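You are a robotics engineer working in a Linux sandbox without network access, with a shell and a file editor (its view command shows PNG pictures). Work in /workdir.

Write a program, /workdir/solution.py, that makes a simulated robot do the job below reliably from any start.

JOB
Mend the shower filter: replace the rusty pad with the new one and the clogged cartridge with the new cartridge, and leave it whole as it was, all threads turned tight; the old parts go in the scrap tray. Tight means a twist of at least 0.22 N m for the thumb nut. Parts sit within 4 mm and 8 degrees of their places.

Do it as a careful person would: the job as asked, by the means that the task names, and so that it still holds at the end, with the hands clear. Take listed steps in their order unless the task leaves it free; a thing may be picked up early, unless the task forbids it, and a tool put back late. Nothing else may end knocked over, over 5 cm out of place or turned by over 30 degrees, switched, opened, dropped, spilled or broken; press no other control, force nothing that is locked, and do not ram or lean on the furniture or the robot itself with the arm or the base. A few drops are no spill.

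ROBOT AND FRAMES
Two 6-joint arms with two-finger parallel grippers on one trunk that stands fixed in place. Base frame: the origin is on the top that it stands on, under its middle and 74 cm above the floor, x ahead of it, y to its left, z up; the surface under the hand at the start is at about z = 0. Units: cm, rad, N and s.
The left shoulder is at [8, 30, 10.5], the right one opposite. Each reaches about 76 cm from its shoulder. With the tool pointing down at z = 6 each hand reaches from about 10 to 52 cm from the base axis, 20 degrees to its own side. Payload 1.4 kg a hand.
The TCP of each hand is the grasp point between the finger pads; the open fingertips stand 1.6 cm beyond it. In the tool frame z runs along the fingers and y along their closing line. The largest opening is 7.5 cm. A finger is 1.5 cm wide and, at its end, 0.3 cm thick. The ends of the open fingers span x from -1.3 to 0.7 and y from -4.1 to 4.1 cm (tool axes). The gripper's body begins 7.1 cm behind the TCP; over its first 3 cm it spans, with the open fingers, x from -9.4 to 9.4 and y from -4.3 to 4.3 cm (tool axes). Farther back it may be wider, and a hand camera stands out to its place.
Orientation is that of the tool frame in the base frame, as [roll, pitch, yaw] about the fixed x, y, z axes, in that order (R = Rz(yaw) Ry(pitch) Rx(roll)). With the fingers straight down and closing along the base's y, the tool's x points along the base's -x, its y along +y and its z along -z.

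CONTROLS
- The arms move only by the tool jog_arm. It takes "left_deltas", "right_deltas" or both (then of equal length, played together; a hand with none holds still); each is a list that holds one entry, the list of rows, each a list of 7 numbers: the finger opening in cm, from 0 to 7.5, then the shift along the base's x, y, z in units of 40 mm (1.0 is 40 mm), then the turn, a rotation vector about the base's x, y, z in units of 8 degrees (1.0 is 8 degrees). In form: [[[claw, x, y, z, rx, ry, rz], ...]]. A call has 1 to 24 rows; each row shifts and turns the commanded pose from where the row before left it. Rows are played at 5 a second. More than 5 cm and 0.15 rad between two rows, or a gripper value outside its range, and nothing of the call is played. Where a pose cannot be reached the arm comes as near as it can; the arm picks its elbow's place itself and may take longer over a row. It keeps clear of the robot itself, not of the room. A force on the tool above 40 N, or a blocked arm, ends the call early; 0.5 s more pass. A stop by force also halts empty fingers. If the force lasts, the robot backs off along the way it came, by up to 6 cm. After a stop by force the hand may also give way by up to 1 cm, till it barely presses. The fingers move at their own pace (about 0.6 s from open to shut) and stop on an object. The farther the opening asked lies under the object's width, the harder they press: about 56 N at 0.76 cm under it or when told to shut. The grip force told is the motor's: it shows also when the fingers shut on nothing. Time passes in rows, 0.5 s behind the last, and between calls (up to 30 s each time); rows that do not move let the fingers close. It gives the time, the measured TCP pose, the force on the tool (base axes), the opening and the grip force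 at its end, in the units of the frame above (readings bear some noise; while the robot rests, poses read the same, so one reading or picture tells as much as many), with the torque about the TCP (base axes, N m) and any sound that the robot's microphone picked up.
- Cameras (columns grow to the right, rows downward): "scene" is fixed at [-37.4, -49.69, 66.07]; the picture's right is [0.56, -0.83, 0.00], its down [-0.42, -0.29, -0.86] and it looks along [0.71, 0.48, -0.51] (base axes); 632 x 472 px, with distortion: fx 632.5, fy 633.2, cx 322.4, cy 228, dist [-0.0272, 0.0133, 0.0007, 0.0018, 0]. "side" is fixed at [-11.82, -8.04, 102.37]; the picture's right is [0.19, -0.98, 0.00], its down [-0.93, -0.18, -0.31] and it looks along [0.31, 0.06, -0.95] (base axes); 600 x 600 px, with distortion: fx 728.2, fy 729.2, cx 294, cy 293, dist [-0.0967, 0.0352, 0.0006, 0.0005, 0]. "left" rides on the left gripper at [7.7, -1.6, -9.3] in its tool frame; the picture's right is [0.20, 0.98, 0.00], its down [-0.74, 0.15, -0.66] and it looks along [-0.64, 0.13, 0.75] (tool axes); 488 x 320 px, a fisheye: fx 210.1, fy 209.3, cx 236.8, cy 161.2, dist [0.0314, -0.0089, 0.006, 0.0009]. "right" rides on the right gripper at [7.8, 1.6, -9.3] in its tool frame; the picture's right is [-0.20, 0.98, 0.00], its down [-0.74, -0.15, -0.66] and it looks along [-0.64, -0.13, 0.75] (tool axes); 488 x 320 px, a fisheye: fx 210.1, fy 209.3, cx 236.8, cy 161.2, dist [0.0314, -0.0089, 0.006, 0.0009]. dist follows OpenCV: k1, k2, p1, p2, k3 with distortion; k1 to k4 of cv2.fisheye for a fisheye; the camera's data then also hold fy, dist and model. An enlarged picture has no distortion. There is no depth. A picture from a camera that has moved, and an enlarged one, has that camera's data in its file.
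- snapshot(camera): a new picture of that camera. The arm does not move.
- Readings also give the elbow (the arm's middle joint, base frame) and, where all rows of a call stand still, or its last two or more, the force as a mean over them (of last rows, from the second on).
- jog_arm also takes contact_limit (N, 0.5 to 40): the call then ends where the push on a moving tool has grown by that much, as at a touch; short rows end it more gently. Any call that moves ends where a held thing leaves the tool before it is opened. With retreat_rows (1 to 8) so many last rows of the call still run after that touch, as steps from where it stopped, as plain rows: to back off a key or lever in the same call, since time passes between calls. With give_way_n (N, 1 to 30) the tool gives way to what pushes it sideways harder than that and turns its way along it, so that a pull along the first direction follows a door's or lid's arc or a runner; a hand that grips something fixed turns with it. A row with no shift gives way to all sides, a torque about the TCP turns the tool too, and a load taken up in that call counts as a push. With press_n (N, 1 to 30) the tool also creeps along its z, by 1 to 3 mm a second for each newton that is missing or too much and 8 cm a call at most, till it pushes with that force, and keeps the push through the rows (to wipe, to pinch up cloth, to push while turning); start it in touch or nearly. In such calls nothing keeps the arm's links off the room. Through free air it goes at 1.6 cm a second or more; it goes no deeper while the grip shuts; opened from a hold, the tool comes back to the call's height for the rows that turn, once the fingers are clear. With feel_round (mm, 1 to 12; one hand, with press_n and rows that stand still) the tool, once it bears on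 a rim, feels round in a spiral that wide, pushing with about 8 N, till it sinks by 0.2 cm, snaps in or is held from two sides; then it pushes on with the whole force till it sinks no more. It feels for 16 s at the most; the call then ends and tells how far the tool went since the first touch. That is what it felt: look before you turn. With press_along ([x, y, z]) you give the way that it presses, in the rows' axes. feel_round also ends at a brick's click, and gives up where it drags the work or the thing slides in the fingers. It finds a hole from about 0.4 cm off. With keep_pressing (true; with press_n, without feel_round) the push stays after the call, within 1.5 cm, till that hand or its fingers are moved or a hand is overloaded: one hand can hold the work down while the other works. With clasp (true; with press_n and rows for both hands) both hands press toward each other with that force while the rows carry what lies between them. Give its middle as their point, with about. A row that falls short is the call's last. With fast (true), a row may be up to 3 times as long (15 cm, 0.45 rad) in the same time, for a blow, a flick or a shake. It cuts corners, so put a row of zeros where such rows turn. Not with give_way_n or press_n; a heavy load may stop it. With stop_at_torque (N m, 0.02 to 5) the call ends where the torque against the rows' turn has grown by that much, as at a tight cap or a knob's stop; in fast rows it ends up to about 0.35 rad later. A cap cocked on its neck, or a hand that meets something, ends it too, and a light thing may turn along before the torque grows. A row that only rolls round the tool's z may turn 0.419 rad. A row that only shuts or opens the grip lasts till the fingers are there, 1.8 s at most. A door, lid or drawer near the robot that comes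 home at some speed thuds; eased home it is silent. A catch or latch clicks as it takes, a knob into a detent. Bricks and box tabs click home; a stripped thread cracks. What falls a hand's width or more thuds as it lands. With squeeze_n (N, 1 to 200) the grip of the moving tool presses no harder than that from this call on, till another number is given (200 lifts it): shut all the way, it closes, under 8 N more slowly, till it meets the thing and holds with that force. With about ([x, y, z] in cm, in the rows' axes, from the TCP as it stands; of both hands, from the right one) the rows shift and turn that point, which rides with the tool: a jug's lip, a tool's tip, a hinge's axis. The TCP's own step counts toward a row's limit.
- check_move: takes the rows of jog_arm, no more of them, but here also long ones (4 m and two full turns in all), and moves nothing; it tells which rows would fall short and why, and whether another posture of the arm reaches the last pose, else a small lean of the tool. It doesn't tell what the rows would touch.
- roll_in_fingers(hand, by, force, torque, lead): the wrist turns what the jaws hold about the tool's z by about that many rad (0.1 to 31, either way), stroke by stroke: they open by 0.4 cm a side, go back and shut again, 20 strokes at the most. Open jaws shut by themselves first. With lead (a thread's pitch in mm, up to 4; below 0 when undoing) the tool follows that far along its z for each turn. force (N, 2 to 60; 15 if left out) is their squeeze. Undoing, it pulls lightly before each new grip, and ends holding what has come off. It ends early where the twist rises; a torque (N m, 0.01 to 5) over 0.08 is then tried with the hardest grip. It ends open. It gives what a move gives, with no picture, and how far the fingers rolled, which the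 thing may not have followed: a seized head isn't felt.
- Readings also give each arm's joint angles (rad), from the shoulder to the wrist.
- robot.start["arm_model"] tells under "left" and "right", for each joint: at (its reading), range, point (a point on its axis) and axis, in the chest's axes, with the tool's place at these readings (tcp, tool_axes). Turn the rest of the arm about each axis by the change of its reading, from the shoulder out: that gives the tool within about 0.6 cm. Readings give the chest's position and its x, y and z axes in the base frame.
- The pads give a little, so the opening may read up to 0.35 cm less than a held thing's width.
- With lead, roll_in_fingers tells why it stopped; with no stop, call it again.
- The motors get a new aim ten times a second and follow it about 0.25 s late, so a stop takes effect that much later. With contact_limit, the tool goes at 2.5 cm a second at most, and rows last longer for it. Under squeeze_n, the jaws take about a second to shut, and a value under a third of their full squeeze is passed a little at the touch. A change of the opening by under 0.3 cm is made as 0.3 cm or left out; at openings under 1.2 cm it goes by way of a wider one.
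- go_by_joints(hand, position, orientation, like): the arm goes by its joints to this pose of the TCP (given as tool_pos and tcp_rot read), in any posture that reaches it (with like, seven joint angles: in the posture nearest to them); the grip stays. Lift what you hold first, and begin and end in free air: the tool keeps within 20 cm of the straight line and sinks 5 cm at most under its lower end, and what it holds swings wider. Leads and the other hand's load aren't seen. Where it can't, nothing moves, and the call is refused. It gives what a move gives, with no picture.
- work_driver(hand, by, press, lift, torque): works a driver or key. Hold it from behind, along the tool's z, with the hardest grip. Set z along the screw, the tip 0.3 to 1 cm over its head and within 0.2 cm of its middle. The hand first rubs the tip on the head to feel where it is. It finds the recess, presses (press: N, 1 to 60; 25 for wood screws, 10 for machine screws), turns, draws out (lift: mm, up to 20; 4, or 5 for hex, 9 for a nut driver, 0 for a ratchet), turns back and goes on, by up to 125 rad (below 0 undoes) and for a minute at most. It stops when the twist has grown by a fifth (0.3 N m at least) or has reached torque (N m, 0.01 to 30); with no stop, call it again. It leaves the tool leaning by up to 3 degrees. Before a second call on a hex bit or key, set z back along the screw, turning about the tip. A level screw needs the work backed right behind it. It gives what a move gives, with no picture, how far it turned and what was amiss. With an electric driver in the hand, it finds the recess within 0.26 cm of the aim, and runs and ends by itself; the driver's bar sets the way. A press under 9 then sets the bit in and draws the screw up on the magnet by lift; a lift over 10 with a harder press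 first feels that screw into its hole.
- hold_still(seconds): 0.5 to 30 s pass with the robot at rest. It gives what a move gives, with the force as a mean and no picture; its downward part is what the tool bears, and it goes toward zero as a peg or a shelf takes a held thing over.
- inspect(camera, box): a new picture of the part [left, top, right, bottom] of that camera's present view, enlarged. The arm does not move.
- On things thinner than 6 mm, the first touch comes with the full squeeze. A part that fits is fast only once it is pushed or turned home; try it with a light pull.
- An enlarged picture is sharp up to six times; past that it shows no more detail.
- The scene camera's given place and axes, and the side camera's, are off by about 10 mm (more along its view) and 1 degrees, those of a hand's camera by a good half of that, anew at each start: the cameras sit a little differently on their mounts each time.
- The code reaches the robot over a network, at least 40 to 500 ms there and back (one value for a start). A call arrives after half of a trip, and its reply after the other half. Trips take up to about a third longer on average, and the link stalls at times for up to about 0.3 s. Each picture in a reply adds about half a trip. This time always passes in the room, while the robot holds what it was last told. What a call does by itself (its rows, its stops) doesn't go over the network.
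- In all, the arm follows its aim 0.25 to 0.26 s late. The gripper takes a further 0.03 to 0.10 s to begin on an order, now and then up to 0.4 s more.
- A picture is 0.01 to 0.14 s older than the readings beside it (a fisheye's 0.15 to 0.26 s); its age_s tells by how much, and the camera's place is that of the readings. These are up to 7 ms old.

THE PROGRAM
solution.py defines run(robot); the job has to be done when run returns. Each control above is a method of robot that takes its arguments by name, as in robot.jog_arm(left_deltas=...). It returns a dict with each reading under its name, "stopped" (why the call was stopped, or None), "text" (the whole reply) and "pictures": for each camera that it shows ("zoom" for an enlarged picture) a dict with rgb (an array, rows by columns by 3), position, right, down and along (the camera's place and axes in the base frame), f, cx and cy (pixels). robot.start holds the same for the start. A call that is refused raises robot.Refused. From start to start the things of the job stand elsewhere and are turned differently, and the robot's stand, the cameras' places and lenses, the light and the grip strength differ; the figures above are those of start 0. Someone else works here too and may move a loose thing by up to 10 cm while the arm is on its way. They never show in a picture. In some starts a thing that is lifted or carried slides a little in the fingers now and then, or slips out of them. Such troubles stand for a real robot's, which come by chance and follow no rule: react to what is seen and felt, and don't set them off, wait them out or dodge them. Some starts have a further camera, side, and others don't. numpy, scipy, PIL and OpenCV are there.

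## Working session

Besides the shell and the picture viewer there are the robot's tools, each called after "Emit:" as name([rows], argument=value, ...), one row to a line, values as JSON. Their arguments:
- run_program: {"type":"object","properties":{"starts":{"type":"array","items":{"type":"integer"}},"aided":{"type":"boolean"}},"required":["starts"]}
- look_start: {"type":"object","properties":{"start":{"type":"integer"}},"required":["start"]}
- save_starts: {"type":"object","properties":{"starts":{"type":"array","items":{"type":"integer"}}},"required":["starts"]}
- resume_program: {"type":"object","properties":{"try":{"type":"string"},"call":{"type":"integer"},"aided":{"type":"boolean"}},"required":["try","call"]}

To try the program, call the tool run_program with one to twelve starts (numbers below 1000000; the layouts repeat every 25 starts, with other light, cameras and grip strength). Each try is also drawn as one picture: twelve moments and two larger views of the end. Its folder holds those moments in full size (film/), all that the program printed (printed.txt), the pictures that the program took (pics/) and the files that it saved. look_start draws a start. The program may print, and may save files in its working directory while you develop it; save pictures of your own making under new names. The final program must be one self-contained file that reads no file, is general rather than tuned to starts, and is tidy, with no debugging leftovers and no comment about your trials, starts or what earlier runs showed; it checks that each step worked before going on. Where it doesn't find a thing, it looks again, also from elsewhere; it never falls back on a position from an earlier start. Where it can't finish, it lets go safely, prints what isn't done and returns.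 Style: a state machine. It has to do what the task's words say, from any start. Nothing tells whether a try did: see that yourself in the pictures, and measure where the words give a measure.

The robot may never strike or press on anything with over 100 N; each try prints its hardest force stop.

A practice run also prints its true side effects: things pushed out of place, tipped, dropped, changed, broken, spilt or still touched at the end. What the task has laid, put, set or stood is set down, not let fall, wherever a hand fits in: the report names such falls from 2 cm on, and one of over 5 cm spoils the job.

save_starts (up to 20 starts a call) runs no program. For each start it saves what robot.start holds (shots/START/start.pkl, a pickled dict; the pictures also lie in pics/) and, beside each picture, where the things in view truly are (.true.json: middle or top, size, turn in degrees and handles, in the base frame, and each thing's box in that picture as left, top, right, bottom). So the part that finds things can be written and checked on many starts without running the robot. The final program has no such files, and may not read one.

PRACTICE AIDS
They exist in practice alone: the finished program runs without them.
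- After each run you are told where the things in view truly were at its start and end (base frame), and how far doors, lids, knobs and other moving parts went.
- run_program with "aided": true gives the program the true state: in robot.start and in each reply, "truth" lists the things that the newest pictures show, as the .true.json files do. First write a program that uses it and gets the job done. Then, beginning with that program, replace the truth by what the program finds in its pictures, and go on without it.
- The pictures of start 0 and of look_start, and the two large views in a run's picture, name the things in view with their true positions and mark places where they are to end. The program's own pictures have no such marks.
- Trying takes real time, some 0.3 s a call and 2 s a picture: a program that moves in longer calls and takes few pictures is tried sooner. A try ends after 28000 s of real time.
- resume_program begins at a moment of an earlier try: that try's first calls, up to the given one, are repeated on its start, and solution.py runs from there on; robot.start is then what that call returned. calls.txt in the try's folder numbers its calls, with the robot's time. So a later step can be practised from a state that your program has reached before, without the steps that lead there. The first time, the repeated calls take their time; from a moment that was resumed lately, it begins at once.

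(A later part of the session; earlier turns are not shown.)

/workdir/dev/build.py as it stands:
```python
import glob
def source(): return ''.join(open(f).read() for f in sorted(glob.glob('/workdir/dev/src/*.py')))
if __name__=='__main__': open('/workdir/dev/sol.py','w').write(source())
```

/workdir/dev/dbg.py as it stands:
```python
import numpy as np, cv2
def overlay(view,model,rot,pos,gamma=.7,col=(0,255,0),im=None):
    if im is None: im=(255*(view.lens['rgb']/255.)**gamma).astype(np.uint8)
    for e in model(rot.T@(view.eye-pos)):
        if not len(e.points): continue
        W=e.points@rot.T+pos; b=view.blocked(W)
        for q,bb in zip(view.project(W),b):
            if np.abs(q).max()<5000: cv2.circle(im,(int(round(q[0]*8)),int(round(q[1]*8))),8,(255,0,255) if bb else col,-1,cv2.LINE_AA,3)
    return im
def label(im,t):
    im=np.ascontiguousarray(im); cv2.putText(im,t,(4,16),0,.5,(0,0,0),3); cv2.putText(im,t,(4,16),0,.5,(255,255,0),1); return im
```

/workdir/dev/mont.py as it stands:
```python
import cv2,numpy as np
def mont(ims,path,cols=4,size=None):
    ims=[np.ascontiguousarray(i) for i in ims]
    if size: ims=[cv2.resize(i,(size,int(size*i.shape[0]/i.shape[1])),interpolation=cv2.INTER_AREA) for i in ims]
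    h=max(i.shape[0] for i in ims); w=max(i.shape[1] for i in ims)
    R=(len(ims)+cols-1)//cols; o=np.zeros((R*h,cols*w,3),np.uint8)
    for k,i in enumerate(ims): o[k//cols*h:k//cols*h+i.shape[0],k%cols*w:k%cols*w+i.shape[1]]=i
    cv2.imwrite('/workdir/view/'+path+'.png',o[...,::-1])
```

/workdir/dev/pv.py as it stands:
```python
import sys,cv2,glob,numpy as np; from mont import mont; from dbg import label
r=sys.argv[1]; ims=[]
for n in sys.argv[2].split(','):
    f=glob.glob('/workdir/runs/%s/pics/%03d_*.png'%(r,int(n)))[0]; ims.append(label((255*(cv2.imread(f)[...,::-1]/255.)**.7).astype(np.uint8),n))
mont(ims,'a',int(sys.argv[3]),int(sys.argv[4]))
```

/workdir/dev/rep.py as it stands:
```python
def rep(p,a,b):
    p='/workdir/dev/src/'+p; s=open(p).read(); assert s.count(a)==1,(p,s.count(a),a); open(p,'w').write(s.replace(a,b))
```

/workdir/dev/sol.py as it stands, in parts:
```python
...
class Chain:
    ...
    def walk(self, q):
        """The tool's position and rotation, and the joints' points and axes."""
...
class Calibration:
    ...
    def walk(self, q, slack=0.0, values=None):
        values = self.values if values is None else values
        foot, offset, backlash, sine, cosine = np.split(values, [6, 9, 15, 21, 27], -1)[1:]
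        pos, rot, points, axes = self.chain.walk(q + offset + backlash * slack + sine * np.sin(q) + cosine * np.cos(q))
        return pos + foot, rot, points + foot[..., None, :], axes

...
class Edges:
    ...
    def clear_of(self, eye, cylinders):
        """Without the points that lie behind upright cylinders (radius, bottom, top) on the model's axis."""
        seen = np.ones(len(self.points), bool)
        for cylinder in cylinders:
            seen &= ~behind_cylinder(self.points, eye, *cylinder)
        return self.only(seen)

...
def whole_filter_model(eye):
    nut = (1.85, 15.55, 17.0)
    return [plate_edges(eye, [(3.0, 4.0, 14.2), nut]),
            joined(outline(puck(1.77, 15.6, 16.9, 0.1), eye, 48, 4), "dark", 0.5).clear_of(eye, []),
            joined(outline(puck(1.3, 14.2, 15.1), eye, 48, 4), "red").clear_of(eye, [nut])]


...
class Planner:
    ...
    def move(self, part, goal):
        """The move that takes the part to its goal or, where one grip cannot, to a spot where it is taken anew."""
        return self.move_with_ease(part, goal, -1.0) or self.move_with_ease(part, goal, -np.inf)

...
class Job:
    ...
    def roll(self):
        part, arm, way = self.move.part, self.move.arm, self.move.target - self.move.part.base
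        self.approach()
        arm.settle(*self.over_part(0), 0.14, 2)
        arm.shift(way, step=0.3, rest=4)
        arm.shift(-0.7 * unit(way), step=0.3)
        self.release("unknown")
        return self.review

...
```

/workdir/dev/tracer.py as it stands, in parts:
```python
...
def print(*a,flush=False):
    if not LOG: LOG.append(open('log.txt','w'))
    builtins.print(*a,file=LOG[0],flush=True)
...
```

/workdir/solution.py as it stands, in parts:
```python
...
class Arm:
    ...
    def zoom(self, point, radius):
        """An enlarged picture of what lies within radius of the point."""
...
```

```bash
cd /workdir/dev; python3 - <<'E'
from rep import rep
rep('80_job.py',"        part, arm, way = self.move.part, self.move.arm, self.move.target - self.move.part.base\n","        arm, way = self.move.arm, self.move.target - self.move.part.base\n")
E
grep -ln 'clear_of(eye, \[\])' src/*.py
python3 - <<'E'
import glob,os
from rep import rep
f=[os.path.basename(p) for p in glob.glob('/workdir/dev/src/*.py') if '.clear_of(eye, [])' in open(p).read()][0]
rep(f,'.clear_of(eye, [])','')
E
python3 build.py; diff sol.py ../solution.py
python3 - <<'E'
import ast,re
src=open('/workdir/dev/sol.py').read(); t=ast.parse(src)
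for f in ast.walk(t):
    if isinstance(f,ast.FunctionDef):
        st={n.id for n in ast.walk(f) if isinstance(n,ast.Name) and isinstance(n.ctx,ast.Store)}|{a.arg for a in f.args.args}
        ld={n.id for n in ast.walk(f) if isinstance(n,ast.Name) and isinstance(n.ctx,ast.Load)}
        u=st-ld-{'_','self'}
        if u: print('unused in',f.name,u)
names=[n.name for n in ast.walk(t) if isinstance(n,(ast.FunctionDef,ast.ClassDef))]+[x.id for n in t.body if isinstance(n,ast.Assign) for x in ast.walk(n.targets[0]) if isinstance(x,ast.Name)]
print([n for n in names if len(re.findall(r'\b'+n+r'\b',src))<2])
print(max(len(l) for l in src.splitlines()), 'open(' in src, 'truth' in src, 'imwrite' in src)
E
cp sol.py sol_060.py; cp sol.py ../solution.py; md5sum ../solution.py
```

```text
src/40_models.py
531c531
<             joined(outline(puck(1.77, 15.6, 16.9, 0.1), eye, 48, 4), "dark", 0.5),
---
>             joined(outline(puck(1.77, 15.6, 16.9, 0.1), eye, 48, 4), "dark", 0.5).clear_of(eye, []),
1987c1987
<         arm, way = self.move.arm, self.move.target - self.move.part.base
---
>         part, arm, way = self.move.part, self.move.arm, self.move.target - self.move.part.base
unused in leaflet_model {'eye'}
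['run']
120 False False False
d8101d0d55959e6234d024ebd711218a  ../solution.py
```

Emit:
run_program(starts=[1001,1002,1004,1005,1007,1008,1010,1011])

```text
start 1001: the program ran to its end; ended at 1154 s after 648 calls; force stops 0; side effects: none; picture: runs/060_start1001/film.png
truly, at the start (base frame, cm): new pad middle [38.8, -12.2, 1.0], turned -55.0 degrees; new cartridge middle [35.5, -29.9, 3.0], turned 179.0 degrees; spreader disc middle [28.5, -15.0, 12.6], turned -90.0 degrees; filter bell middle [28.5, -15.0, 9.1], turned -90.0 degrees; sealing ring middle [28.5, -15.0, 14.6], turned -90.0 degrees; thumb nut middle [28.5, -15.0, 16.0], turned -90.0 degrees; rusty pad middle [28.5, -15.0, 5.0], turned -90.0 degrees; clogged cartridge middle [28.5, -15.0, 9.0], turned -90.0 degrees; scrap tray top [27.9, 14.4, 0.4], turned -75.0 degrees; scrap tray middle [27.9, 14.4, 1.5], turned -75.0 degrees; leaflet middle [58.5, -5.7, 13.3], turned -78.0 degrees
truly, at the end (base frame, cm): new pad middle [28.5, -15.0, 5.0], turned -178.0 degrees; new cartridge middle [28.4, -15.1, 9.0], turned -148.0 degrees; spreader disc middle [28.5, -15.1, 12.6], turned -90.0 degrees; filter bell middle [28.4, -15.1, 9.1], turned -89.0 degrees; sealing ring middle [28.5, -15.1, 14.7], turned -91.0 degrees; thumb nut middle [28.5, -15.0, 16.0], turned -42.0 degrees; rusty pad middle [26.8, 17.3, 1.4], turned 52.0 degrees; clogged cartridge middle [28.4, 10.8, 3.4], turned -17.0 degrees; scrap tray top [27.9, 14.4, 0.4], turned -75.0 degrees; scrap tray middle [27.9, 14.4, 1.5], turned -75.0 degrees
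The thumb nut has taken a twist of 0.50 N m.
The filter is mended.

start 1002: the program ran to its end; ended at 1527 s after 722 calls; force stops 0; side effects: none; picture: runs/060_start1002/film.png
truly, at the start (base frame, cm): new pad middle [36.0, -1.6, 1.0], turned -17.0 degrees; new cartridge middle [23.3, -2.0, 3.0], turned 151.0 degrees; spreader disc middle [28.5, 10.0, 12.6], turned -90.0 degrees; filter bell middle [28.5, 10.0, 9.1], turned -90.0 degrees; sealing ring middle [28.5, 10.0, 14.6], turned -90.0 degrees; thumb nut middle [28.5, 10.0, 16.0], turned -90.0 degrees; rusty pad middle [28.5, 10.0, 5.0], turned -90.0 degrees; clogged cartridge middle [28.5, 10.0, 9.0], turned -90.0 degrees; scrap tray top [24.5, 36.6, 0.4], turned -63.0 degrees; scrap tray middle [24.5, 36.6, 1.5], turned -63.0 degrees; leaflet middle [60.2, 12.4, 13.3], turned -97.0 degrees
truly, at the end (base frame, cm): new pad middle [28.6, 10.0, 5.0], turned 117.0 degrees; new cartridge middle [28.5, 9.9, 9.0], turned -159.0 degrees; spreader disc middle [28.5, 10.0, 12.6], turned -89.0 degrees; filter bell middle [28.5, 9.9, 9.1], turned -89.0 degrees; sealing ring middle [28.4, 10.0, 14.7], turned -90.0 degrees; thumb nut middle [28.5, 10.0, 16.0], turned -79.0 degrees; rusty pad middle [22.3, 33.4, 1.4], turned 164.0 degrees; clogged cartridge middle [27.5, 38.1, 3.4], turned -28.0 degrees; scrap tray top [24.5, 36.6, 0.4], turned -63.0 degrees; scrap tray middle [24.5, 36.6, 1.5], turned -63.0 degrees
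take: the thumb nut does not show where it was
The thumb nut has taken a twist of 0.47 N m.
The filter is mended.

start 1004: the program ran to its end; ended at 1206 s after 685 calls; force stops 0; side effects: none; picture: runs/060_start1004/film.png
truly, at the start (base frame, cm): new pad middle [28.2, -0.9, 1.0], turned -112.0 degrees; new cartridge middle [33.3, -19.7, 3.0], turned -127.0 degrees; spreader disc middle [28.5, 10.0, 12.6], turned -90.0 degrees; filter bell middle [28.5, 10.0, 9.1], turned -90.0 degrees; sealing ring middle [28.5, 10.0, 14.6], turned -90.0 degrees; thumb nut middle [28.5, 10.0, 16.0], turned -90.0 degrees; rusty pad middle [28.5, 10.0, 5.0], turned -90.0 degrees; clogged cartridge middle [28.5, 10.0, 9.0], turned -90.0 degrees; scrap tray top [31.2, 29.5, 0.4], turned -109.0 degrees; scrap tray middle [31.2, 29.5, 1.5], turned -109.0 degrees; leaflet middle [56.6, 4.7, 13.3], turned -90.0 degrees
truly, at the end (base frame, cm): new pad middle [28.5, 10.0, 5.0], turned 106.0 degrees; new cartridge middle [28.5, 10.1, 9.0], turned -86.0 degrees; spreader disc middle [28.5, 10.1, 12.6], turned -87.0 degrees; filter bell middle [28.4, 10.0, 9.1], turned -75.0 degrees; sealing ring middle [28.4, 10.0, 14.7], turned -105.0 degrees; thumb nut middle [28.5, 10.0, 16.0], turned 61.0 degrees; rusty pad middle [28.1, 30.4, 1.4], turned 140.0 degrees; clogged cartridge middle [34.6, 28.6, 3.4], turned -66.0 degrees; scrap tray top [31.2, 29.5, 0.4], turned -109.0 degrees; scrap tray middle [31.2, 29.5, 1.5], turned -109.0 degrees
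The thumb nut has taken a twist of 0.47 N m.
The filter is mended.

start 1005: the program ran to its end; ended at 1163 s after 667 calls; force stops 0; side effects: none; picture: runs/060_start1005/film.png
truly, at the start (base frame, cm): new pad middle [26.6, -38.6, 1.0], turned 78.0 degrees; new cartridge middle [40.0, -14.6, 3.0], turned 151.0 degrees; spreader disc middle [28.5, -15.0, 12.6], turned -90.0 degrees; filter bell middle [28.5, -15.0, 9.1], turned -90.0 degrees; sealing ring middle [28.5, -15.0, 14.6], turned -90.0 degrees; thumb nut middle [28.5, -15.0, 16.0], turned -90.0 degrees; rusty pad middle [28.5, -15.0, 5.0], turned -90.0 degrees; clogged cartridge middle [28.5, -15.0, 9.0], turned -90.0 degrees; scrap tray top [20.7, 12.9, 0.4], turned -123.0 degrees; leaflet middle [57.2, -14.8, 13.3], turned -94.0 degrees; scrap tray middle [20.7, 12.9, 1.5], turned -123.0 degrees
truly, at the end (base frame, cm): new pad middle [28.5, -14.9, 5.0], turned 44.0 degrees; new cartridge middle [28.4, -15.1, 9.0], turned 142.0 degrees; spreader disc middle [28.5, -15.0, 12.6], turned -90.0 degrees; filter bell middle [28.5, -15.1, 9.1], turned 180.0 degrees; sealing ring middle [28.6, -15.0, 14.7], turned -91.0 degrees; thumb nut middle [28.5, -15.0, 16.0], turned -44.0 degrees; rusty pad middle [23.6, 14.1, 1.4], turned 3.0 degrees; clogged cartridge middle [18.8, 10.1, 3.4], turned -67.0 degrees; scrap tray top [20.7, 12.9, 0.4], turned -123.0 degrees; scrap tray middle [20.7, 12.9, 1.5], turned -123.0 degrees
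The thumb nut has taken a twist of 0.50 N m.
The filter is mended.

start 1007: the program ran to its end; ended at 1298 s after 680 calls; force stops 0; side effects: none; picture: runs/060_start1007/film.png
truly, at the start (base frame, cm): new pad middle [29.8, -38.5, 1.0], turned 122.0 degrees; new cartridge middle [31.5, -4.1, 3.0], turned -160.0 degrees; spreader disc middle [28.5, -15.0, 12.6], turned -90.0 degrees; filter bell middle [28.5, -15.0, 9.1], turned -90.0 degrees; sealing ring middle [28.5, -15.0, 14.6], turned -90.0 degrees; thumb nut middle [28.5, -15.0, 16.0], turned -90.0 degrees; rusty pad middle [28.5, -15.0, 5.0], turned -90.0 degrees; clogged cartridge middle [28.5, -15.0, 9.0], turned -90.0 degrees; scrap tray top [20.5, 12.6, 0.4], turned -63.0 degrees; leaflet middle [55.2, -14.8, 13.3], turned -87.0 degrees; scrap tray middle [20.5, 12.6, 1.5], turned -63.0 degrees
truly, at the end (base frame, cm): new pad middle [28.6, -15.0, 5.0], turned -7.0 degrees; new cartridge middle [28.5, -15.0, 9.0], turned -171.0 degrees; spreader disc middle [28.4, -14.9, 12.6], turned -90.0 degrees; filter bell middle [28.4, -14.9, 9.1], turned -90.0 degrees; sealing ring middle [28.4, -15.0, 14.7], turned -91.0 degrees; thumb nut middle [28.5, -15.0, 16.0], turned -45.0 degrees; rusty pad middle [18.9, 15.5, 1.4], turned 150.0 degrees; clogged cartridge middle [21.7, 10.2, 3.4], turned -10.0 degrees; scrap tray top [20.5, 12.6, 0.4], turned -63.0 degrees; scrap tray middle [20.5, 12.6, 1.5], turned -63.0 degrees
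The thumb nut has taken a twist of 0.51 N m.
The filter is mended.

start 1008: the program ran to its end; ended at 1150 s after 668 calls; force stops 0; side effects: none; picture: runs/060_start1008/film.png
truly, at the start (base frame, cm): new pad middle [39.0, -9.0, 1.0], turned -39.0 degrees; new cartridge middle [18.2, 1.5, 3.0], turned -145.0 degrees; spreader disc middle [28.5, 10.0, 12.6], turned -90.0 degrees; filter bell middle [28.5, 10.0, 9.1], turned -90.0 degrees; sealing ring middle [28.5, 10.0, 14.6], turned -90.0 degrees; thumb nut middle [28.5, 10.0, 16.0], turned -90.0 degrees; rusty pad middle [28.5, 10.0, 5.0], turned -90.0 degrees; clogged cartridge middle [28.5, 10.0, 9.0], turned -90.0 degrees; scrap tray top [27.9, 38.1, 0.4], turned -113.0 degrees; scrap tray middle [27.9, 38.1, 1.5], turned -113.0 degrees; leaflet middle [58.6, 18.0, 13.3], turned -90.0 degrees
truly, at the end (base frame, cm): new pad middle [28.6, 9.9, 5.0], turned -44.0 degrees; new cartridge middle [28.4, 9.9, 9.0], turned -75.0 degrees; spreader disc middle [28.5, 9.9, 12.6], turned -104.0 degrees; filter bell middle [28.5, 9.9, 9.1], turned -131.0 degrees; sealing ring middle [28.4, 10.0, 14.7], turned -89.0 degrees; thumb nut middle [28.5, 10.0, 16.0], turned -32.0 degrees; rusty pad middle [26.6, 35.2, 1.4], turned 76.0 degrees; clogged cartridge middle [29.3, 41.5, 3.4], turned 9.0 degrees; scrap tray top [27.9, 38.1, 0.4], turned -113.0 degrees; scrap tray middle [27.9, 38.1, 1.5], turned -113.0 degrees
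The thumb nut has taken a twist of 0.47 N m.
The filter is mended.

start 1010: the program ran to its end; ended at 1687 s after 851 calls; force stops 0; side effects: none; picture: runs/060_start1010/film.png
truly, at the start (base frame, cm): new pad middle [27.4, -35.9, 1.0], turned 90.0 degrees; new cartridge middle [21.4, -18.3, 3.0], turned 70.0 degrees; spreader disc middle [18.5, 0.0, 12.6], turned -90.0 degrees; filter bell middle [18.5, 0.0, 9.1], turned -90.0 degrees; sealing ring middle [18.5, 0.0, 14.6], turned -90.0 degrees; thumb nut middle [18.5, 0.0, 16.0], turned -90.0 degrees; rusty pad middle [18.5, 0.0, 5.0], turned -90.0 degrees; clogged cartridge middle [18.5, 0.0, 9.0], turned -90.0 degrees; scrap tray top [22.9, 34.9, 0.4], turned -95.0 degrees; scrap tray middle [22.9, 34.9, 1.5], turned -95.0 degrees; leaflet middle [43.6, -11.5, 13.3], turned -89.0 degrees
truly, at the end (base frame, cm): new pad middle [18.5, 0.0, 5.0], turned 117.0 degrees; new cartridge middle [18.5, 0.1, 9.0], turned 163.0 degrees; spreader disc middle [18.4, 0.1, 12.6], turned -94.0 degrees; filter bell middle [18.5, 0.1, 9.1], turned -91.0 degrees; thumb nut middle [18.5, 0.0, 16.0], turned -75.0 degrees; rusty pad middle [22.3, 31.7, 1.4], turned -33.0 degrees; clogged cartridge middle [23.1, 38.6, 3.4], turned 53.0 degrees; scrap tray top [22.9, 34.9, 0.4], turned -95.0 degrees; scrap tray middle [22.9, 34.9, 1.5], turned -95.0 degrees; leaflet middle [43.6, -11.5, 13.3], turned -89.0 degrees
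The thumb nut has taken a twist of 0.47 N m.
The filter is mended.

start 1011: the program ran to its end; ended at 1186 s after 659 calls; force stops 0; side effects: none; picture: runs/060_start1011/film.png
truly, at the start (base frame, cm): new pad middle [40.5, -23.2, 1.0], turned -153.0 degrees; new cartridge middle [17.5, -18.9, 3.0], turned 75.0 degrees; spreader disc middle [28.5, -10.0, 12.6], turned -90.0 degrees; filter bell middle [28.5, -10.0, 9.1], turned -90.0 degrees; thumb nut middle [28.5, -10.0, 16.0], turned -90.0 degrees; rusty pad middle [28.5, -10.0, 5.0], turned -90.0 degrees; clogged cartridge middle [28.5, -10.0, 9.0], turned -90.0 degrees; scrap tray top [19.3, 12.6, 0.4], turned -94.0 degrees; scrap tray middle [19.3, 12.6, 1.5], turned -94.0 degrees; leaflet middle [58.7, 1.3, 13.3], turned -79.0 degrees
truly, at the end (base frame, cm): new pad middle [28.5, -10.1, 5.0], turned 60.0 degrees; new cartridge middle [28.4, -10.1, 9.0], turned 118.0 degrees; spreader disc middle [28.5, -10.1, 12.6], turned -95.0 degrees; filter bell middle [28.6, -10.0, 9.1], turned -91.0 degrees; thumb nut middle [28.5, -10.0, 16.0], turned -48.0 degrees; rusty pad middle [19.7, 15.5, 1.4], turned 122.0 degrees; clogged cartridge middle [19.0, 9.0, 3.4], turned -45.0 degrees; scrap tray top [19.3, 12.6, 0.4], turned -94.0 degrees; scrap tray middle [19.3, 12.6, 1.5], turned -94.0 degrees
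The thumb nut has taken a twist of 0.49 N m.
The filter is mended.
```

```bash
cd /workdir/dev; md5sum ../solution.py sol_060.py; ls ../runs | tail -9
cat > ringcheck.py <<'E'
import cv2,sys,glob,numpy as np
from mont import mont
from dbg import label
a,b=[],[]
for r in sys.argv[1:]:
    fs=sorted(glob.glob('/workdir/runs/%s/pics/*zoom.png'%r),key=lambda f:int(f.split('/')[-1].split('_')[0]))
    nums=[int(f.split('/')[-1].split('_')[0]) for f in fs]
    k=np.where(np.diff(nums)>60)[0][-1]
    for lst,i in ((a,k),(b,k+1)):
        lst.append(label((255*(cv2.imread(fs[i])[...,::-1]/255.)**.7).astype(np.uint8),'%s %d'%(r,nums[i])))
mont(a+b,'a',len(a),340)
E
python3 ringcheck.py 060_start1010 060_start1011
```

```text
d8101d0d55959e6234d024ebd711218a  ../solution.py
d8101d0d55959e6234d024ebd711218a  sol_060.py
059_start1021
060_start1001
060_start1002
060_start1004
060_start1005
060_start1007
060_start1008
060_start1010
060_start1011
```

View /workdir/view/a.png

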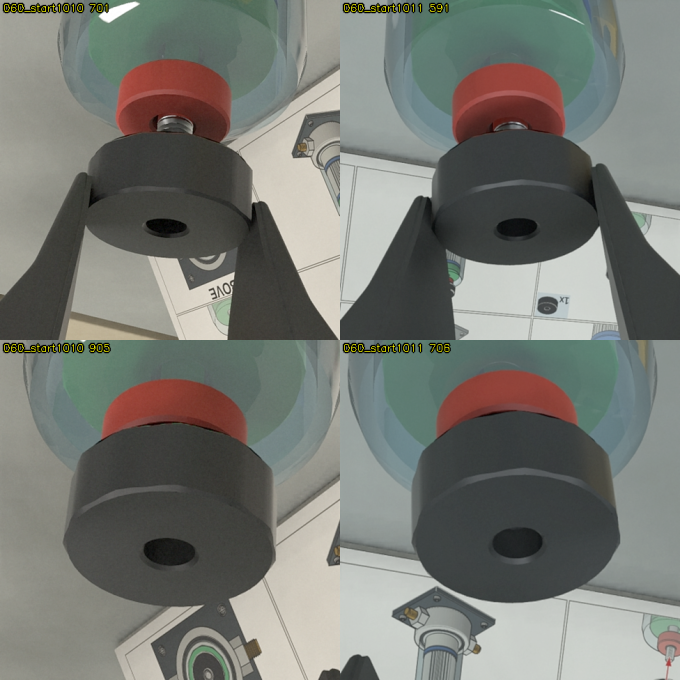

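Emit:
run_program(starts=[1013,1014,1016,1017,1019,1020,1022,1023])

```text
start 1013: the program ran to its end; ended at 1352 s after 749 calls; force stops 0; side effects: none; picture: runs/061_start1013/film.png
truly, at the start (base frame, cm): new pad middle [12.4, -15.5, 1.0], turned 80.0 degrees; new cartridge middle [26.6, 2.2, 3.0], turned 63.0 degrees; spreader disc middle [18.5, 10.0, 12.6], turned -90.0 degrees; filter bell middle [18.5, 10.0, 9.1], turned -90.0 degrees; sealing ring middle [18.5, 10.0, 14.6], turned -90.0 degrees; thumb nut middle [18.5, 10.0, 16.0], turned -90.0 degrees; rusty pad middle [18.5, 10.0, 5.0], turned -90.0 degrees; clogged cartridge middle [18.5, 10.0, 9.0], turned -90.0 degrees; scrap tray top [30.7, 35.2, 0.4], turned -63.0 degrees; scrap tray middle [30.7, 35.2, 1.5], turned -63.0 degrees; leaflet middle [41.5, 0.3, 13.3], turned -88.0 degrees
truly, at the end (base frame, cm): new pad middle [18.5, 10.0, 5.0], turned 133.0 degrees; new cartridge middle [18.6, 10.0, 9.0], turned 28.0 degrees; spreader disc middle [18.6, 10.1, 12.6], turned -91.0 degrees; filter bell middle [18.6, 10.0, 9.1], turned -90.0 degrees; sealing ring middle [18.4, 10.0, 14.7], turned -56.0 degrees; thumb nut middle [18.5, 10.0, 16.0], turned -44.0 degrees; rusty pad middle [27.9, 33.8, 1.4], turned 44.0 degrees; clogged cartridge middle [33.4, 36.7, 3.4], turned -5.0 degrees; scrap tray top [30.8, 35.2, 0.4], turned -63.0 degrees; scrap tray middle [30.8, 35.2, 1.5], turned -63.0 degrees
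thread: the right hand has lost its load
The thumb nut has taken a twist of 0.47 N m.
The filter is mended.

start 1014: the program ran to its end; ended at 1476 s after 719 calls; force stops 0; side effects: none; picture: runs/061_start1014/film.png
truly, at the start (base frame, cm): new pad middle [19.0, -21.9, 1.0], turned 88.0 degrees; new cartridge middle [31.5, -36.2, 3.0], turned 93.0 degrees; spreader disc middle [23.5, -5.0, 12.6], turned -90.0 degrees; filter bell middle [23.5, -5.0, 9.1], turned -90.0 degrees; sealing ring middle [23.5, -5.0, 14.6], turned -90.0 degrees; thumb nut middle [23.5, -5.0, 16.0], turned -90.0 degrees; rusty pad middle [23.5, -5.0, 5.0], turned -90.0 degrees; clogged cartridge middle [23.5, -5.0, 9.0], turned -90.0 degrees; scrap tray top [27.9, 30.4, 0.4], turned -63.0 degrees; scrap tray middle [27.9, 30.4, 1.5], turned -63.0 degrees; leaflet middle [52.7, -5.3, 13.3], turned -103.0 degrees
truly, at the end (base frame, cm): new pad middle [23.6, -4.9, 5.0], turned 57.0 degrees; new cartridge middle [23.6, -5.0, 9.0], turned 159.0 degrees; spreader disc middle [23.6, -4.9, 12.6], turned -58.0 degrees; filter bell middle [23.5, -4.9, 9.1], turned -91.0 degrees; sealing ring middle [23.5, -5.0, 14.6], turned -89.0 degrees; thumb nut middle [23.5, -5.0, 16.0], turned -164.0 degrees; rusty pad middle [26.5, 33.4, 1.4], turned -155.0 degrees; clogged cartridge middle [29.3, 28.0, 3.4], turned -93.0 degrees; scrap tray top [27.9, 30.4, 0.4], turned -63.0 degrees; scrap tray middle [27.9, 30.4, 1.5], turned -63.0 degrees
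thread: the right hand has lost its load
The thumb nut has taken a twist of 0.54 N m.
The filter is mended.

start 1016: the program ran to its end; ended at 1275 s after 733 calls; force stops 0; side effects: none; picture: runs/061_start1016/film.png
truly, at the start (base frame, cm): new pad middle [4.0, -13.7, 1.0], turned -129.0 degrees; new cartridge middle [30.3, -14.7, 3.0], turned 154.0 degrees; spreader disc middle [23.5, 0.0, 12.6], turned -90.0 degrees; filter bell middle [23.5, 0.0, 9.1], turned -90.0 degrees; sealing ring middle [23.5, 0.0, 14.6], turned -90.0 degrees; thumb nut middle [23.5, 0.0, 16.0], turned -90.0 degrees; rusty pad middle [23.5, 0.0, 5.0], turned -90.0 degrees; clogged cartridge middle [23.5, 0.0, 9.0], turned -90.0 degrees; scrap tray top [22.9, 23.0, 0.4], turned -106.0 degrees; scrap tray middle [22.9, 23.0, 1.5], turned -106.0 degrees; leaflet middle [55.7, -2.3, 13.3], turned -103.0 degrees
truly, at the end (base frame, cm): new pad middle [23.6, 0.0, 5.0], turned 126.0 degrees; new cartridge middle [23.6, 0.1, 9.0], turned -178.0 degrees; spreader disc middle [23.5, 0.1, 12.6], turned -131.0 degrees; filter bell middle [23.5, 0.0, 9.1], turned -90.0 degrees; sealing ring middle [23.5, 0.0, 14.7], turned -90.0 degrees; thumb nut middle [23.5, 0.0, 16.0], turned -29.0 degrees; rusty pad middle [23.6, 26.0, 1.4], turned -119.0 degrees; clogged cartridge middle [22.0, 20.1, 3.4], turned -138.0 degrees; scrap tray top [22.9, 23.0, 0.4], turned -106.0 degrees; scrap tray middle [22.9, 23.0, 1.5], turned -106.0 degrees
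take: the spreader disc does not show where it was
The thumb nut has taken a twist of 0.47 N m.
The filter is mended.

start 1017: the program ran to its end; ended at 1270 s after 735 calls; force stops 0; side effects: none; picture: runs/061_start1017/film.png
truly, at the start (base frame, cm): new pad middle [20.4, -2.1, 1.0], turned -100.0 degrees; new cartridge middle [12.8, -5.8, 3.0], turned -104.0 degrees; spreader disc middle [18.5, 10.0, 12.6], turned -90.0 degrees; filter bell middle [18.5, 10.0, 9.1], turned -90.0 degrees; sealing ring middle [18.5, 10.0, 14.6], turned -90.0 degrees; thumb nut middle [18.5, 10.0, 16.0], turned -90.0 degrees; rusty pad middle [18.5, 10.0, 5.0], turned -90.0 degrees; clogged cartridge middle [18.5, 10.0, 9.0], turned -90.0 degrees; scrap tray top [30.2, 40.3, 0.4], turned -101.0 degrees; scrap tray middle [30.2, 40.3, 1.5], turned -101.0 degrees; leaflet middle [40.9, 3.1, 13.3], turned -80.0 degrees
truly, at the end (base frame, cm): new pad middle [18.6, 10.0, 5.0], turned -153.0 degrees; new cartridge middle [18.5, 9.9, 9.0], turned 178.0 degrees; spreader disc middle [18.5, 9.9, 12.6], turned -91.0 degrees; filter bell middle [18.5, 9.9, 9.1], turned -92.0 degrees; sealing ring middle [18.5, 10.1, 14.7], turned -90.0 degrees; thumb nut middle [18.5, 10.0, 16.0], turned 163.0 degrees; rusty pad middle [27.2, 42.4, 1.4], turned 36.0 degrees; clogged cartridge middle [33.4, 39.9, 3.4], turned -42.0 degrees; scrap tray top [30.2, 40.3, 0.4], turned -101.0 degrees; scrap tray middle [30.2, 40.3, 1.5], turned -101.0 degrees
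The thumb nut has taken a twist of 0.52 N m.
The filter is mended.

start 1019: the program ran to its end; ended at 1527 s after 704 calls; force stops 0; side effects: none; picture: runs/061_start1019/film.png
truly, at the start (base frame, cm): new pad middle [21.0, -16.9, 1.0], turned -85.0 degrees; new cartridge middle [20.8, -40.8, 3.0], turned -27.0 degrees; spreader disc middle [23.5, -5.0, 12.6], turned -90.0 degrees; filter bell middle [23.5, -5.0, 9.1], turned -90.0 degrees; sealing ring middle [23.5, -5.0, 14.6], turned -90.0 degrees; thumb nut middle [23.5, -5.0, 16.0], turned -90.0 degrees; rusty pad middle [23.5, -5.0, 5.0], turned -90.0 degrees; clogged cartridge middle [23.5, -5.0, 9.0], turned -90.0 degrees; scrap tray top [29.1, 17.7, 0.4], turned -91.0 degrees; scrap tray middle [29.1, 17.7, 1.5], turned -91.0 degrees; leaflet middle [50.1, 7.2, 13.3], turned -88.0 degrees
truly, at the end (base frame, cm): new pad middle [23.5, -5.0, 5.0], turned 169.0 degrees; new cartridge middle [23.4, -5.1, 9.0], turned -6.0 degrees; spreader disc middle [23.4, -5.0, 12.6], turned -90.0 degrees; filter bell middle [23.5, -5.1, 9.1], turned -90.0 degrees; sealing ring middle [23.5, -5.1, 14.7], turned -87.0 degrees; thumb nut middle [23.5, -5.0, 16.0], turned -118.0 degrees; rusty pad middle [25.8, 17.7, 1.4], turned -47.0 degrees; clogged cartridge middle [32.3, 17.6, 3.4], turned -21.0 degrees; scrap tray top [29.2, 17.7, 0.4], turned -91.0 degrees; scrap tray middle [29.2, 17.7, 1.5], turned -91.0 degrees
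The thumb nut has taken a twist of 0.63 N m.
The filter is mended.

start 1020: the program ran to its end; ended at 1373 s after 762 calls; force stops 0; side effects: none; picture: runs/061_start1020/film.png
truly, at the start (base frame, cm): new pad middle [27.8, -19.2, 1.0], turned -132.0 degrees; new cartridge middle [21.7, -29.0, 3.0], turned 70.0 degrees; spreader disc middle [18.5, -5.0, 12.6], turned -90.0 degrees; filter bell middle [18.5, -5.0, 9.1], turned -90.0 degrees; sealing ring middle [18.5, -5.0, 14.6], turned -90.0 degrees; thumb nut middle [18.5, -5.0, 16.0], turned -90.0 degrees; rusty pad middle [18.5, -5.0, 5.0], turned -90.0 degrees; clogged cartridge middle [18.5, -5.0, 9.0], turned -90.0 degrees; scrap tray top [30.9, 20.1, 0.4], turned -93.0 degrees; scrap tray middle [30.9, 20.1, 1.5], turned -93.0 degrees; leaflet middle [44.5, -15.1, 13.3], turned -90.0 degrees
truly, at the end (base frame, cm): new pad middle [18.6, -5.0, 5.0], turned 77.0 degrees; new cartridge middle [18.6, -4.9, 9.0], turned -156.0 degrees; spreader disc middle [18.5, -4.9, 12.6], turned 94.0 degrees; filter bell middle [18.5, -4.9, 9.1], turned -89.0 degrees; sealing ring middle [18.5, -5.1, 14.7], turned 0.0 degrees; thumb nut middle [18.5, -5.0, 16.0], turned -62.0 degrees; rusty pad middle [27.5, 20.4, 1.4], turned -152.0 degrees; clogged cartridge middle [34.3, 20.0, 3.4], turned -24.0 degrees; scrap tray top [31.0, 20.1, 0.4], turned -93.0 degrees; scrap tray middle [31.0, 20.1, 1.5], turned -93.0 degrees; leaflet middle [44.5, -15.1, 13.3], turned -90.0 degrees
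The thumb nut has taken a twist of 0.48 N m.
The filter is mended.

start 1022: the program ran to its end; ended at 1317 s after 767 calls; force stops 0; side effects: none; picture: runs/061_start1022/film.png
truly, at the start (base frame, cm): new pad middle [35.8, -29.5, 1.0], turned -129.0 degrees; new cartridge middle [27.4, -45.5, 3.0], turned 90.0 degrees; spreader disc middle [28.5, -15.0, 12.6], turned -90.0 degrees; filter bell middle [28.5, -15.0, 9.1], turned -90.0 degrees; sealing ring middle [28.5, -15.0, 14.6], turned -90.0 degrees; thumb nut middle [28.5, -15.0, 16.0], turned -90.0 degrees; rusty pad middle [28.5, -15.0, 5.0], turned -90.0 degrees; clogged cartridge middle [28.5, -15.0, 9.0], turned -90.0 degrees; scrap tray top [22.2, 17.8, 0.4], turned -83.0 degrees; leaflet middle [51.6, -22.6, 13.3], turned -87.0 degrees; scrap tray middle [22.2, 17.8, 1.5], turned -83.0 degrees
truly, at the end (base frame, cm): new pad middle [28.5, -15.0, 5.0], turned -98.0 degrees; new cartridge middle [28.5, -14.9, 9.0], turned 146.0 degrees; spreader disc middle [28.6, -14.9, 12.6], turned -116.0 degrees; filter bell middle [28.5, -14.9, 9.1], turned -80.0 degrees; sealing ring middle [28.5, -15.0, 14.7], turned -96.0 degrees; thumb nut middle [28.5, -15.0, 16.0], turned 76.0 degrees; rusty pad middle [19.6, 21.4, 1.4], turned 83.0 degrees; clogged cartridge middle [20.2, 14.7, 3.4], turned -56.0 degrees; scrap tray top [21.5, 18.0, 0.4], turned -85.0 degrees; scrap tray middle [21.5, 18.0, 1.5], turned -85.0 degrees; leaflet middle [51.6, -22.6, 13.3], turned -87.0 degrees
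set_down: the left hand has lost its load
The thumb nut has taken a twist of 0.61 N m.
The filter is mended.

start 1023: the program ran to its end; ended at 1415 s after 789 calls; force stops 0; side effects: none; picture: runs/061_start1023/film.png
truly, at the start (base frame, cm): new pad middle [28.3, -19.1, 1.0], turned -67.0 degrees; new cartridge middle [35.9, -11.7, 3.0], turned 139.0 degrees; spreader disc middle [23.5, 10.0, 12.6], turned -90.0 degrees; filter bell middle [23.5, 10.0, 9.1], turned -90.0 degrees; sealing ring middle [23.5, 10.0, 14.6], turned -90.0 degrees; thumb nut middle [23.5, 10.0, 16.0], turned -90.0 degrees; rusty pad middle [23.5, 10.0, 5.0], turned -90.0 degrees; clogged cartridge middle [23.5, 10.0, 9.0], turned -90.0 degrees; scrap tray top [22.6, 43.9, 0.4], turned -125.0 degrees; leaflet middle [51.8, 16.8, 13.3], turned -81.0 degrees; scrap tray middle [22.6, 43.9, 1.5], turned -125.0 degrees
truly, at the end (base frame, cm): new pad middle [23.6, 10.0, 5.0], turned 178.0 degrees; new cartridge middle [23.5, 10.0, 9.0], turned 148.0 degrees; spreader disc middle [23.5, 10.0, 12.6], turned -90.0 degrees; filter bell middle [23.6, 10.1, 9.1], turned 33.0 degrees; sealing ring middle [23.5, 10.1, 14.7], turned -68.0 degrees; thumb nut middle [23.5, 10.0, 16.0], turned -37.0 degrees; rusty pad middle [20.7, 41.3, 1.4], turned 84.0 degrees; clogged cartridge middle [24.8, 46.5, 3.4], turned 12.0 degrees; scrap tray top [22.6, 43.9, 0.4], turned -125.0 degrees; scrap tray middle [22.6, 43.9, 1.5], turned -125.0 degrees; leaflet middle [51.8, 16.8, 13.3], turned -81.0 degrees
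seat: something holds the right hand back
thread: the right hand has lost its load
The thumb nut has taken a twist of 0.48 N m.
The filter is mended.
```

```bash
cd /workdir/runs; for s in 1013 1014 1022 1023; do echo == $s; cat 061_start$s/printed.txt; grep -n -i -E "left the tool|leaves|thud|slip|stop|lost" 061_start$s/calls.txt | cut -c1-220 | head -8; done; head -5 061_start1022/calls.txt | cut -c1-250; cat ../dev/lg; cat ../dev/rs
```

```text
== 1013
thread: the right hand has lost its load
The thumb nut has taken a twist of 0.47 N m.
The filter is mended.
== 1014
thread: the right hand has lost its load
The thumb nut has taken a twist of 0.54 N m.
The filter is mended.
== 1022
set_down: the left hand has lost its load
The thumb nut has taken a twist of 0.61 N m.
The filter is mended.
== 1023
seat: something holds the right hand back
thread: the right hand has lost its load
The thumb nut has taken a twist of 0.48 N m.
The filter is mended.
1 2.8 s jog_arm
2 2.9 s inspect
3 5.7 s jog_arm
4 5.8 s inspect
5 9.2 s jog_arm
#!/bin/bash
# lg run pattern count
grep -v -E 'TEXT|square' /workdir/runs/$1/log.txt | awk "/$2/{f=1} f" | grep -v -E "${4:-zzzz}" | head -$3 | sed -E 's/ +/ /g; s/ real[0-9]+ cpu[0-9]+//; s/\[ /[/g' | cut -c1-160
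#!/bin/bash
# rs run ckname stop-expression
cat > /workdir/solution.py <<EOT
import sys; sys.path.insert(0,'/workdir/dev')
import tracer
def run(robot): tracer.drive(robot, ck='/workdir/runs/$1/$2.pkl', stop=lambda j,n: $3)
EOT
```

View /workdir/runs/061_start1022/film.png

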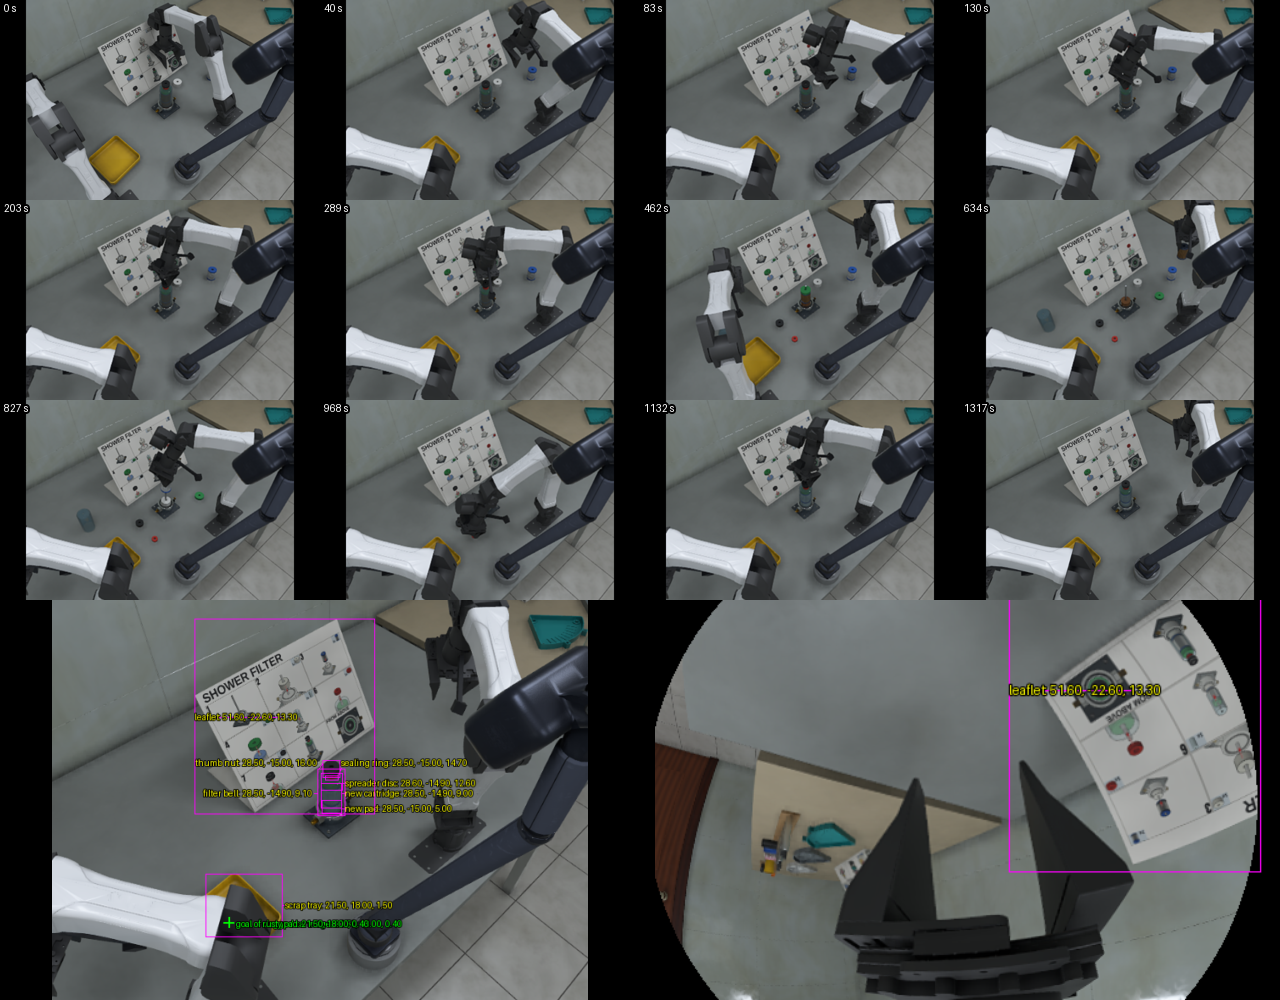

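```bash
cd /workdir/dev; n=$(ls ../runs/061_start1022/pics | grep left.png | cut -d_ -f1 | sed 's/^0*//' | grep . | tail -16 | paste -sd,); echo $n; python3 pv.py 061_start1022 $n 4 330; md5sum ../solution.py ../runs/061_start1022/solution.py
```

```text
7,80,276,279,290,344,389,452,454,812,814,817,819,822
d8101d0d55959e6234d024ebd711218a  ../solution.py
d8101d0d55959e6234d024ebd711218a  ../runs/061_start1022/solution.py
```

View /workdir/view/a.png

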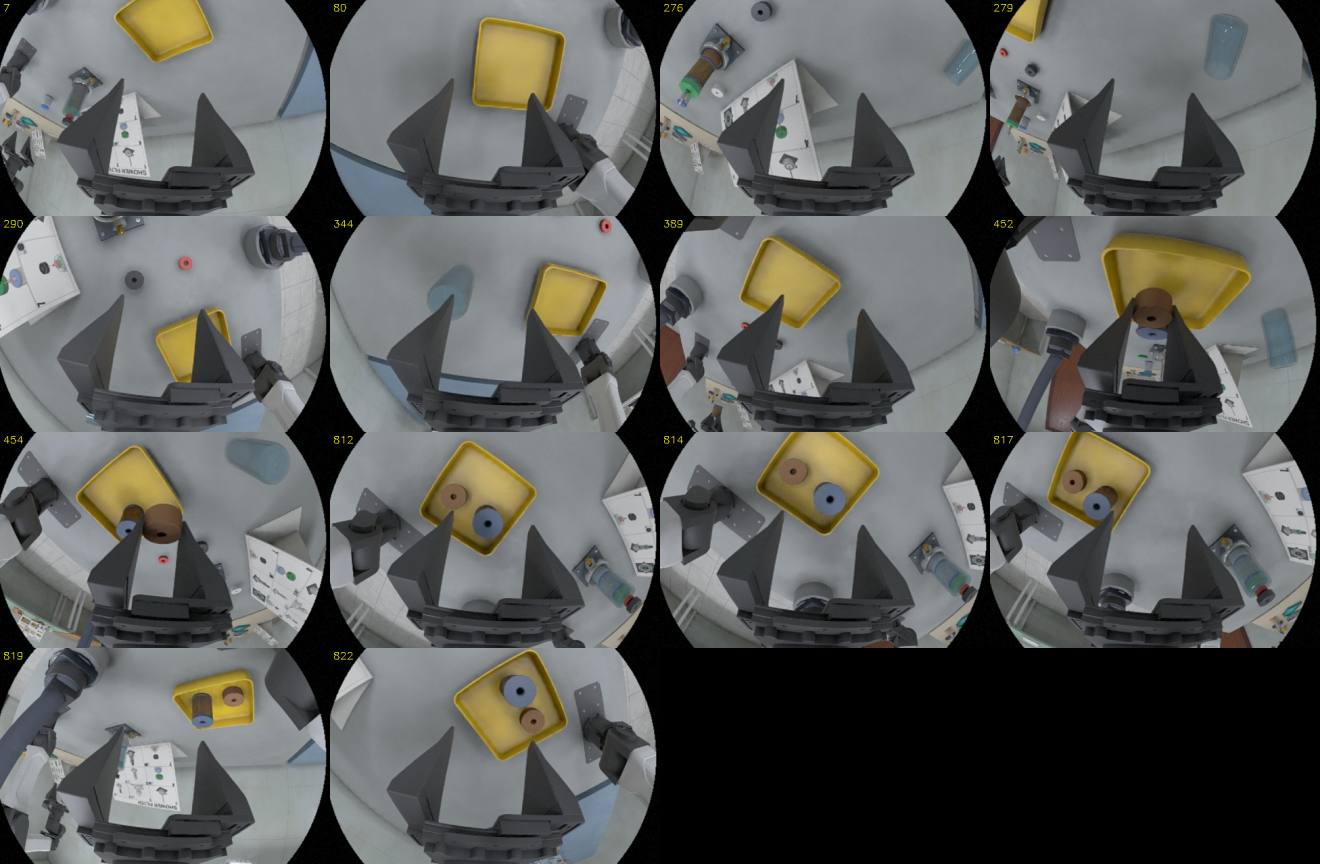

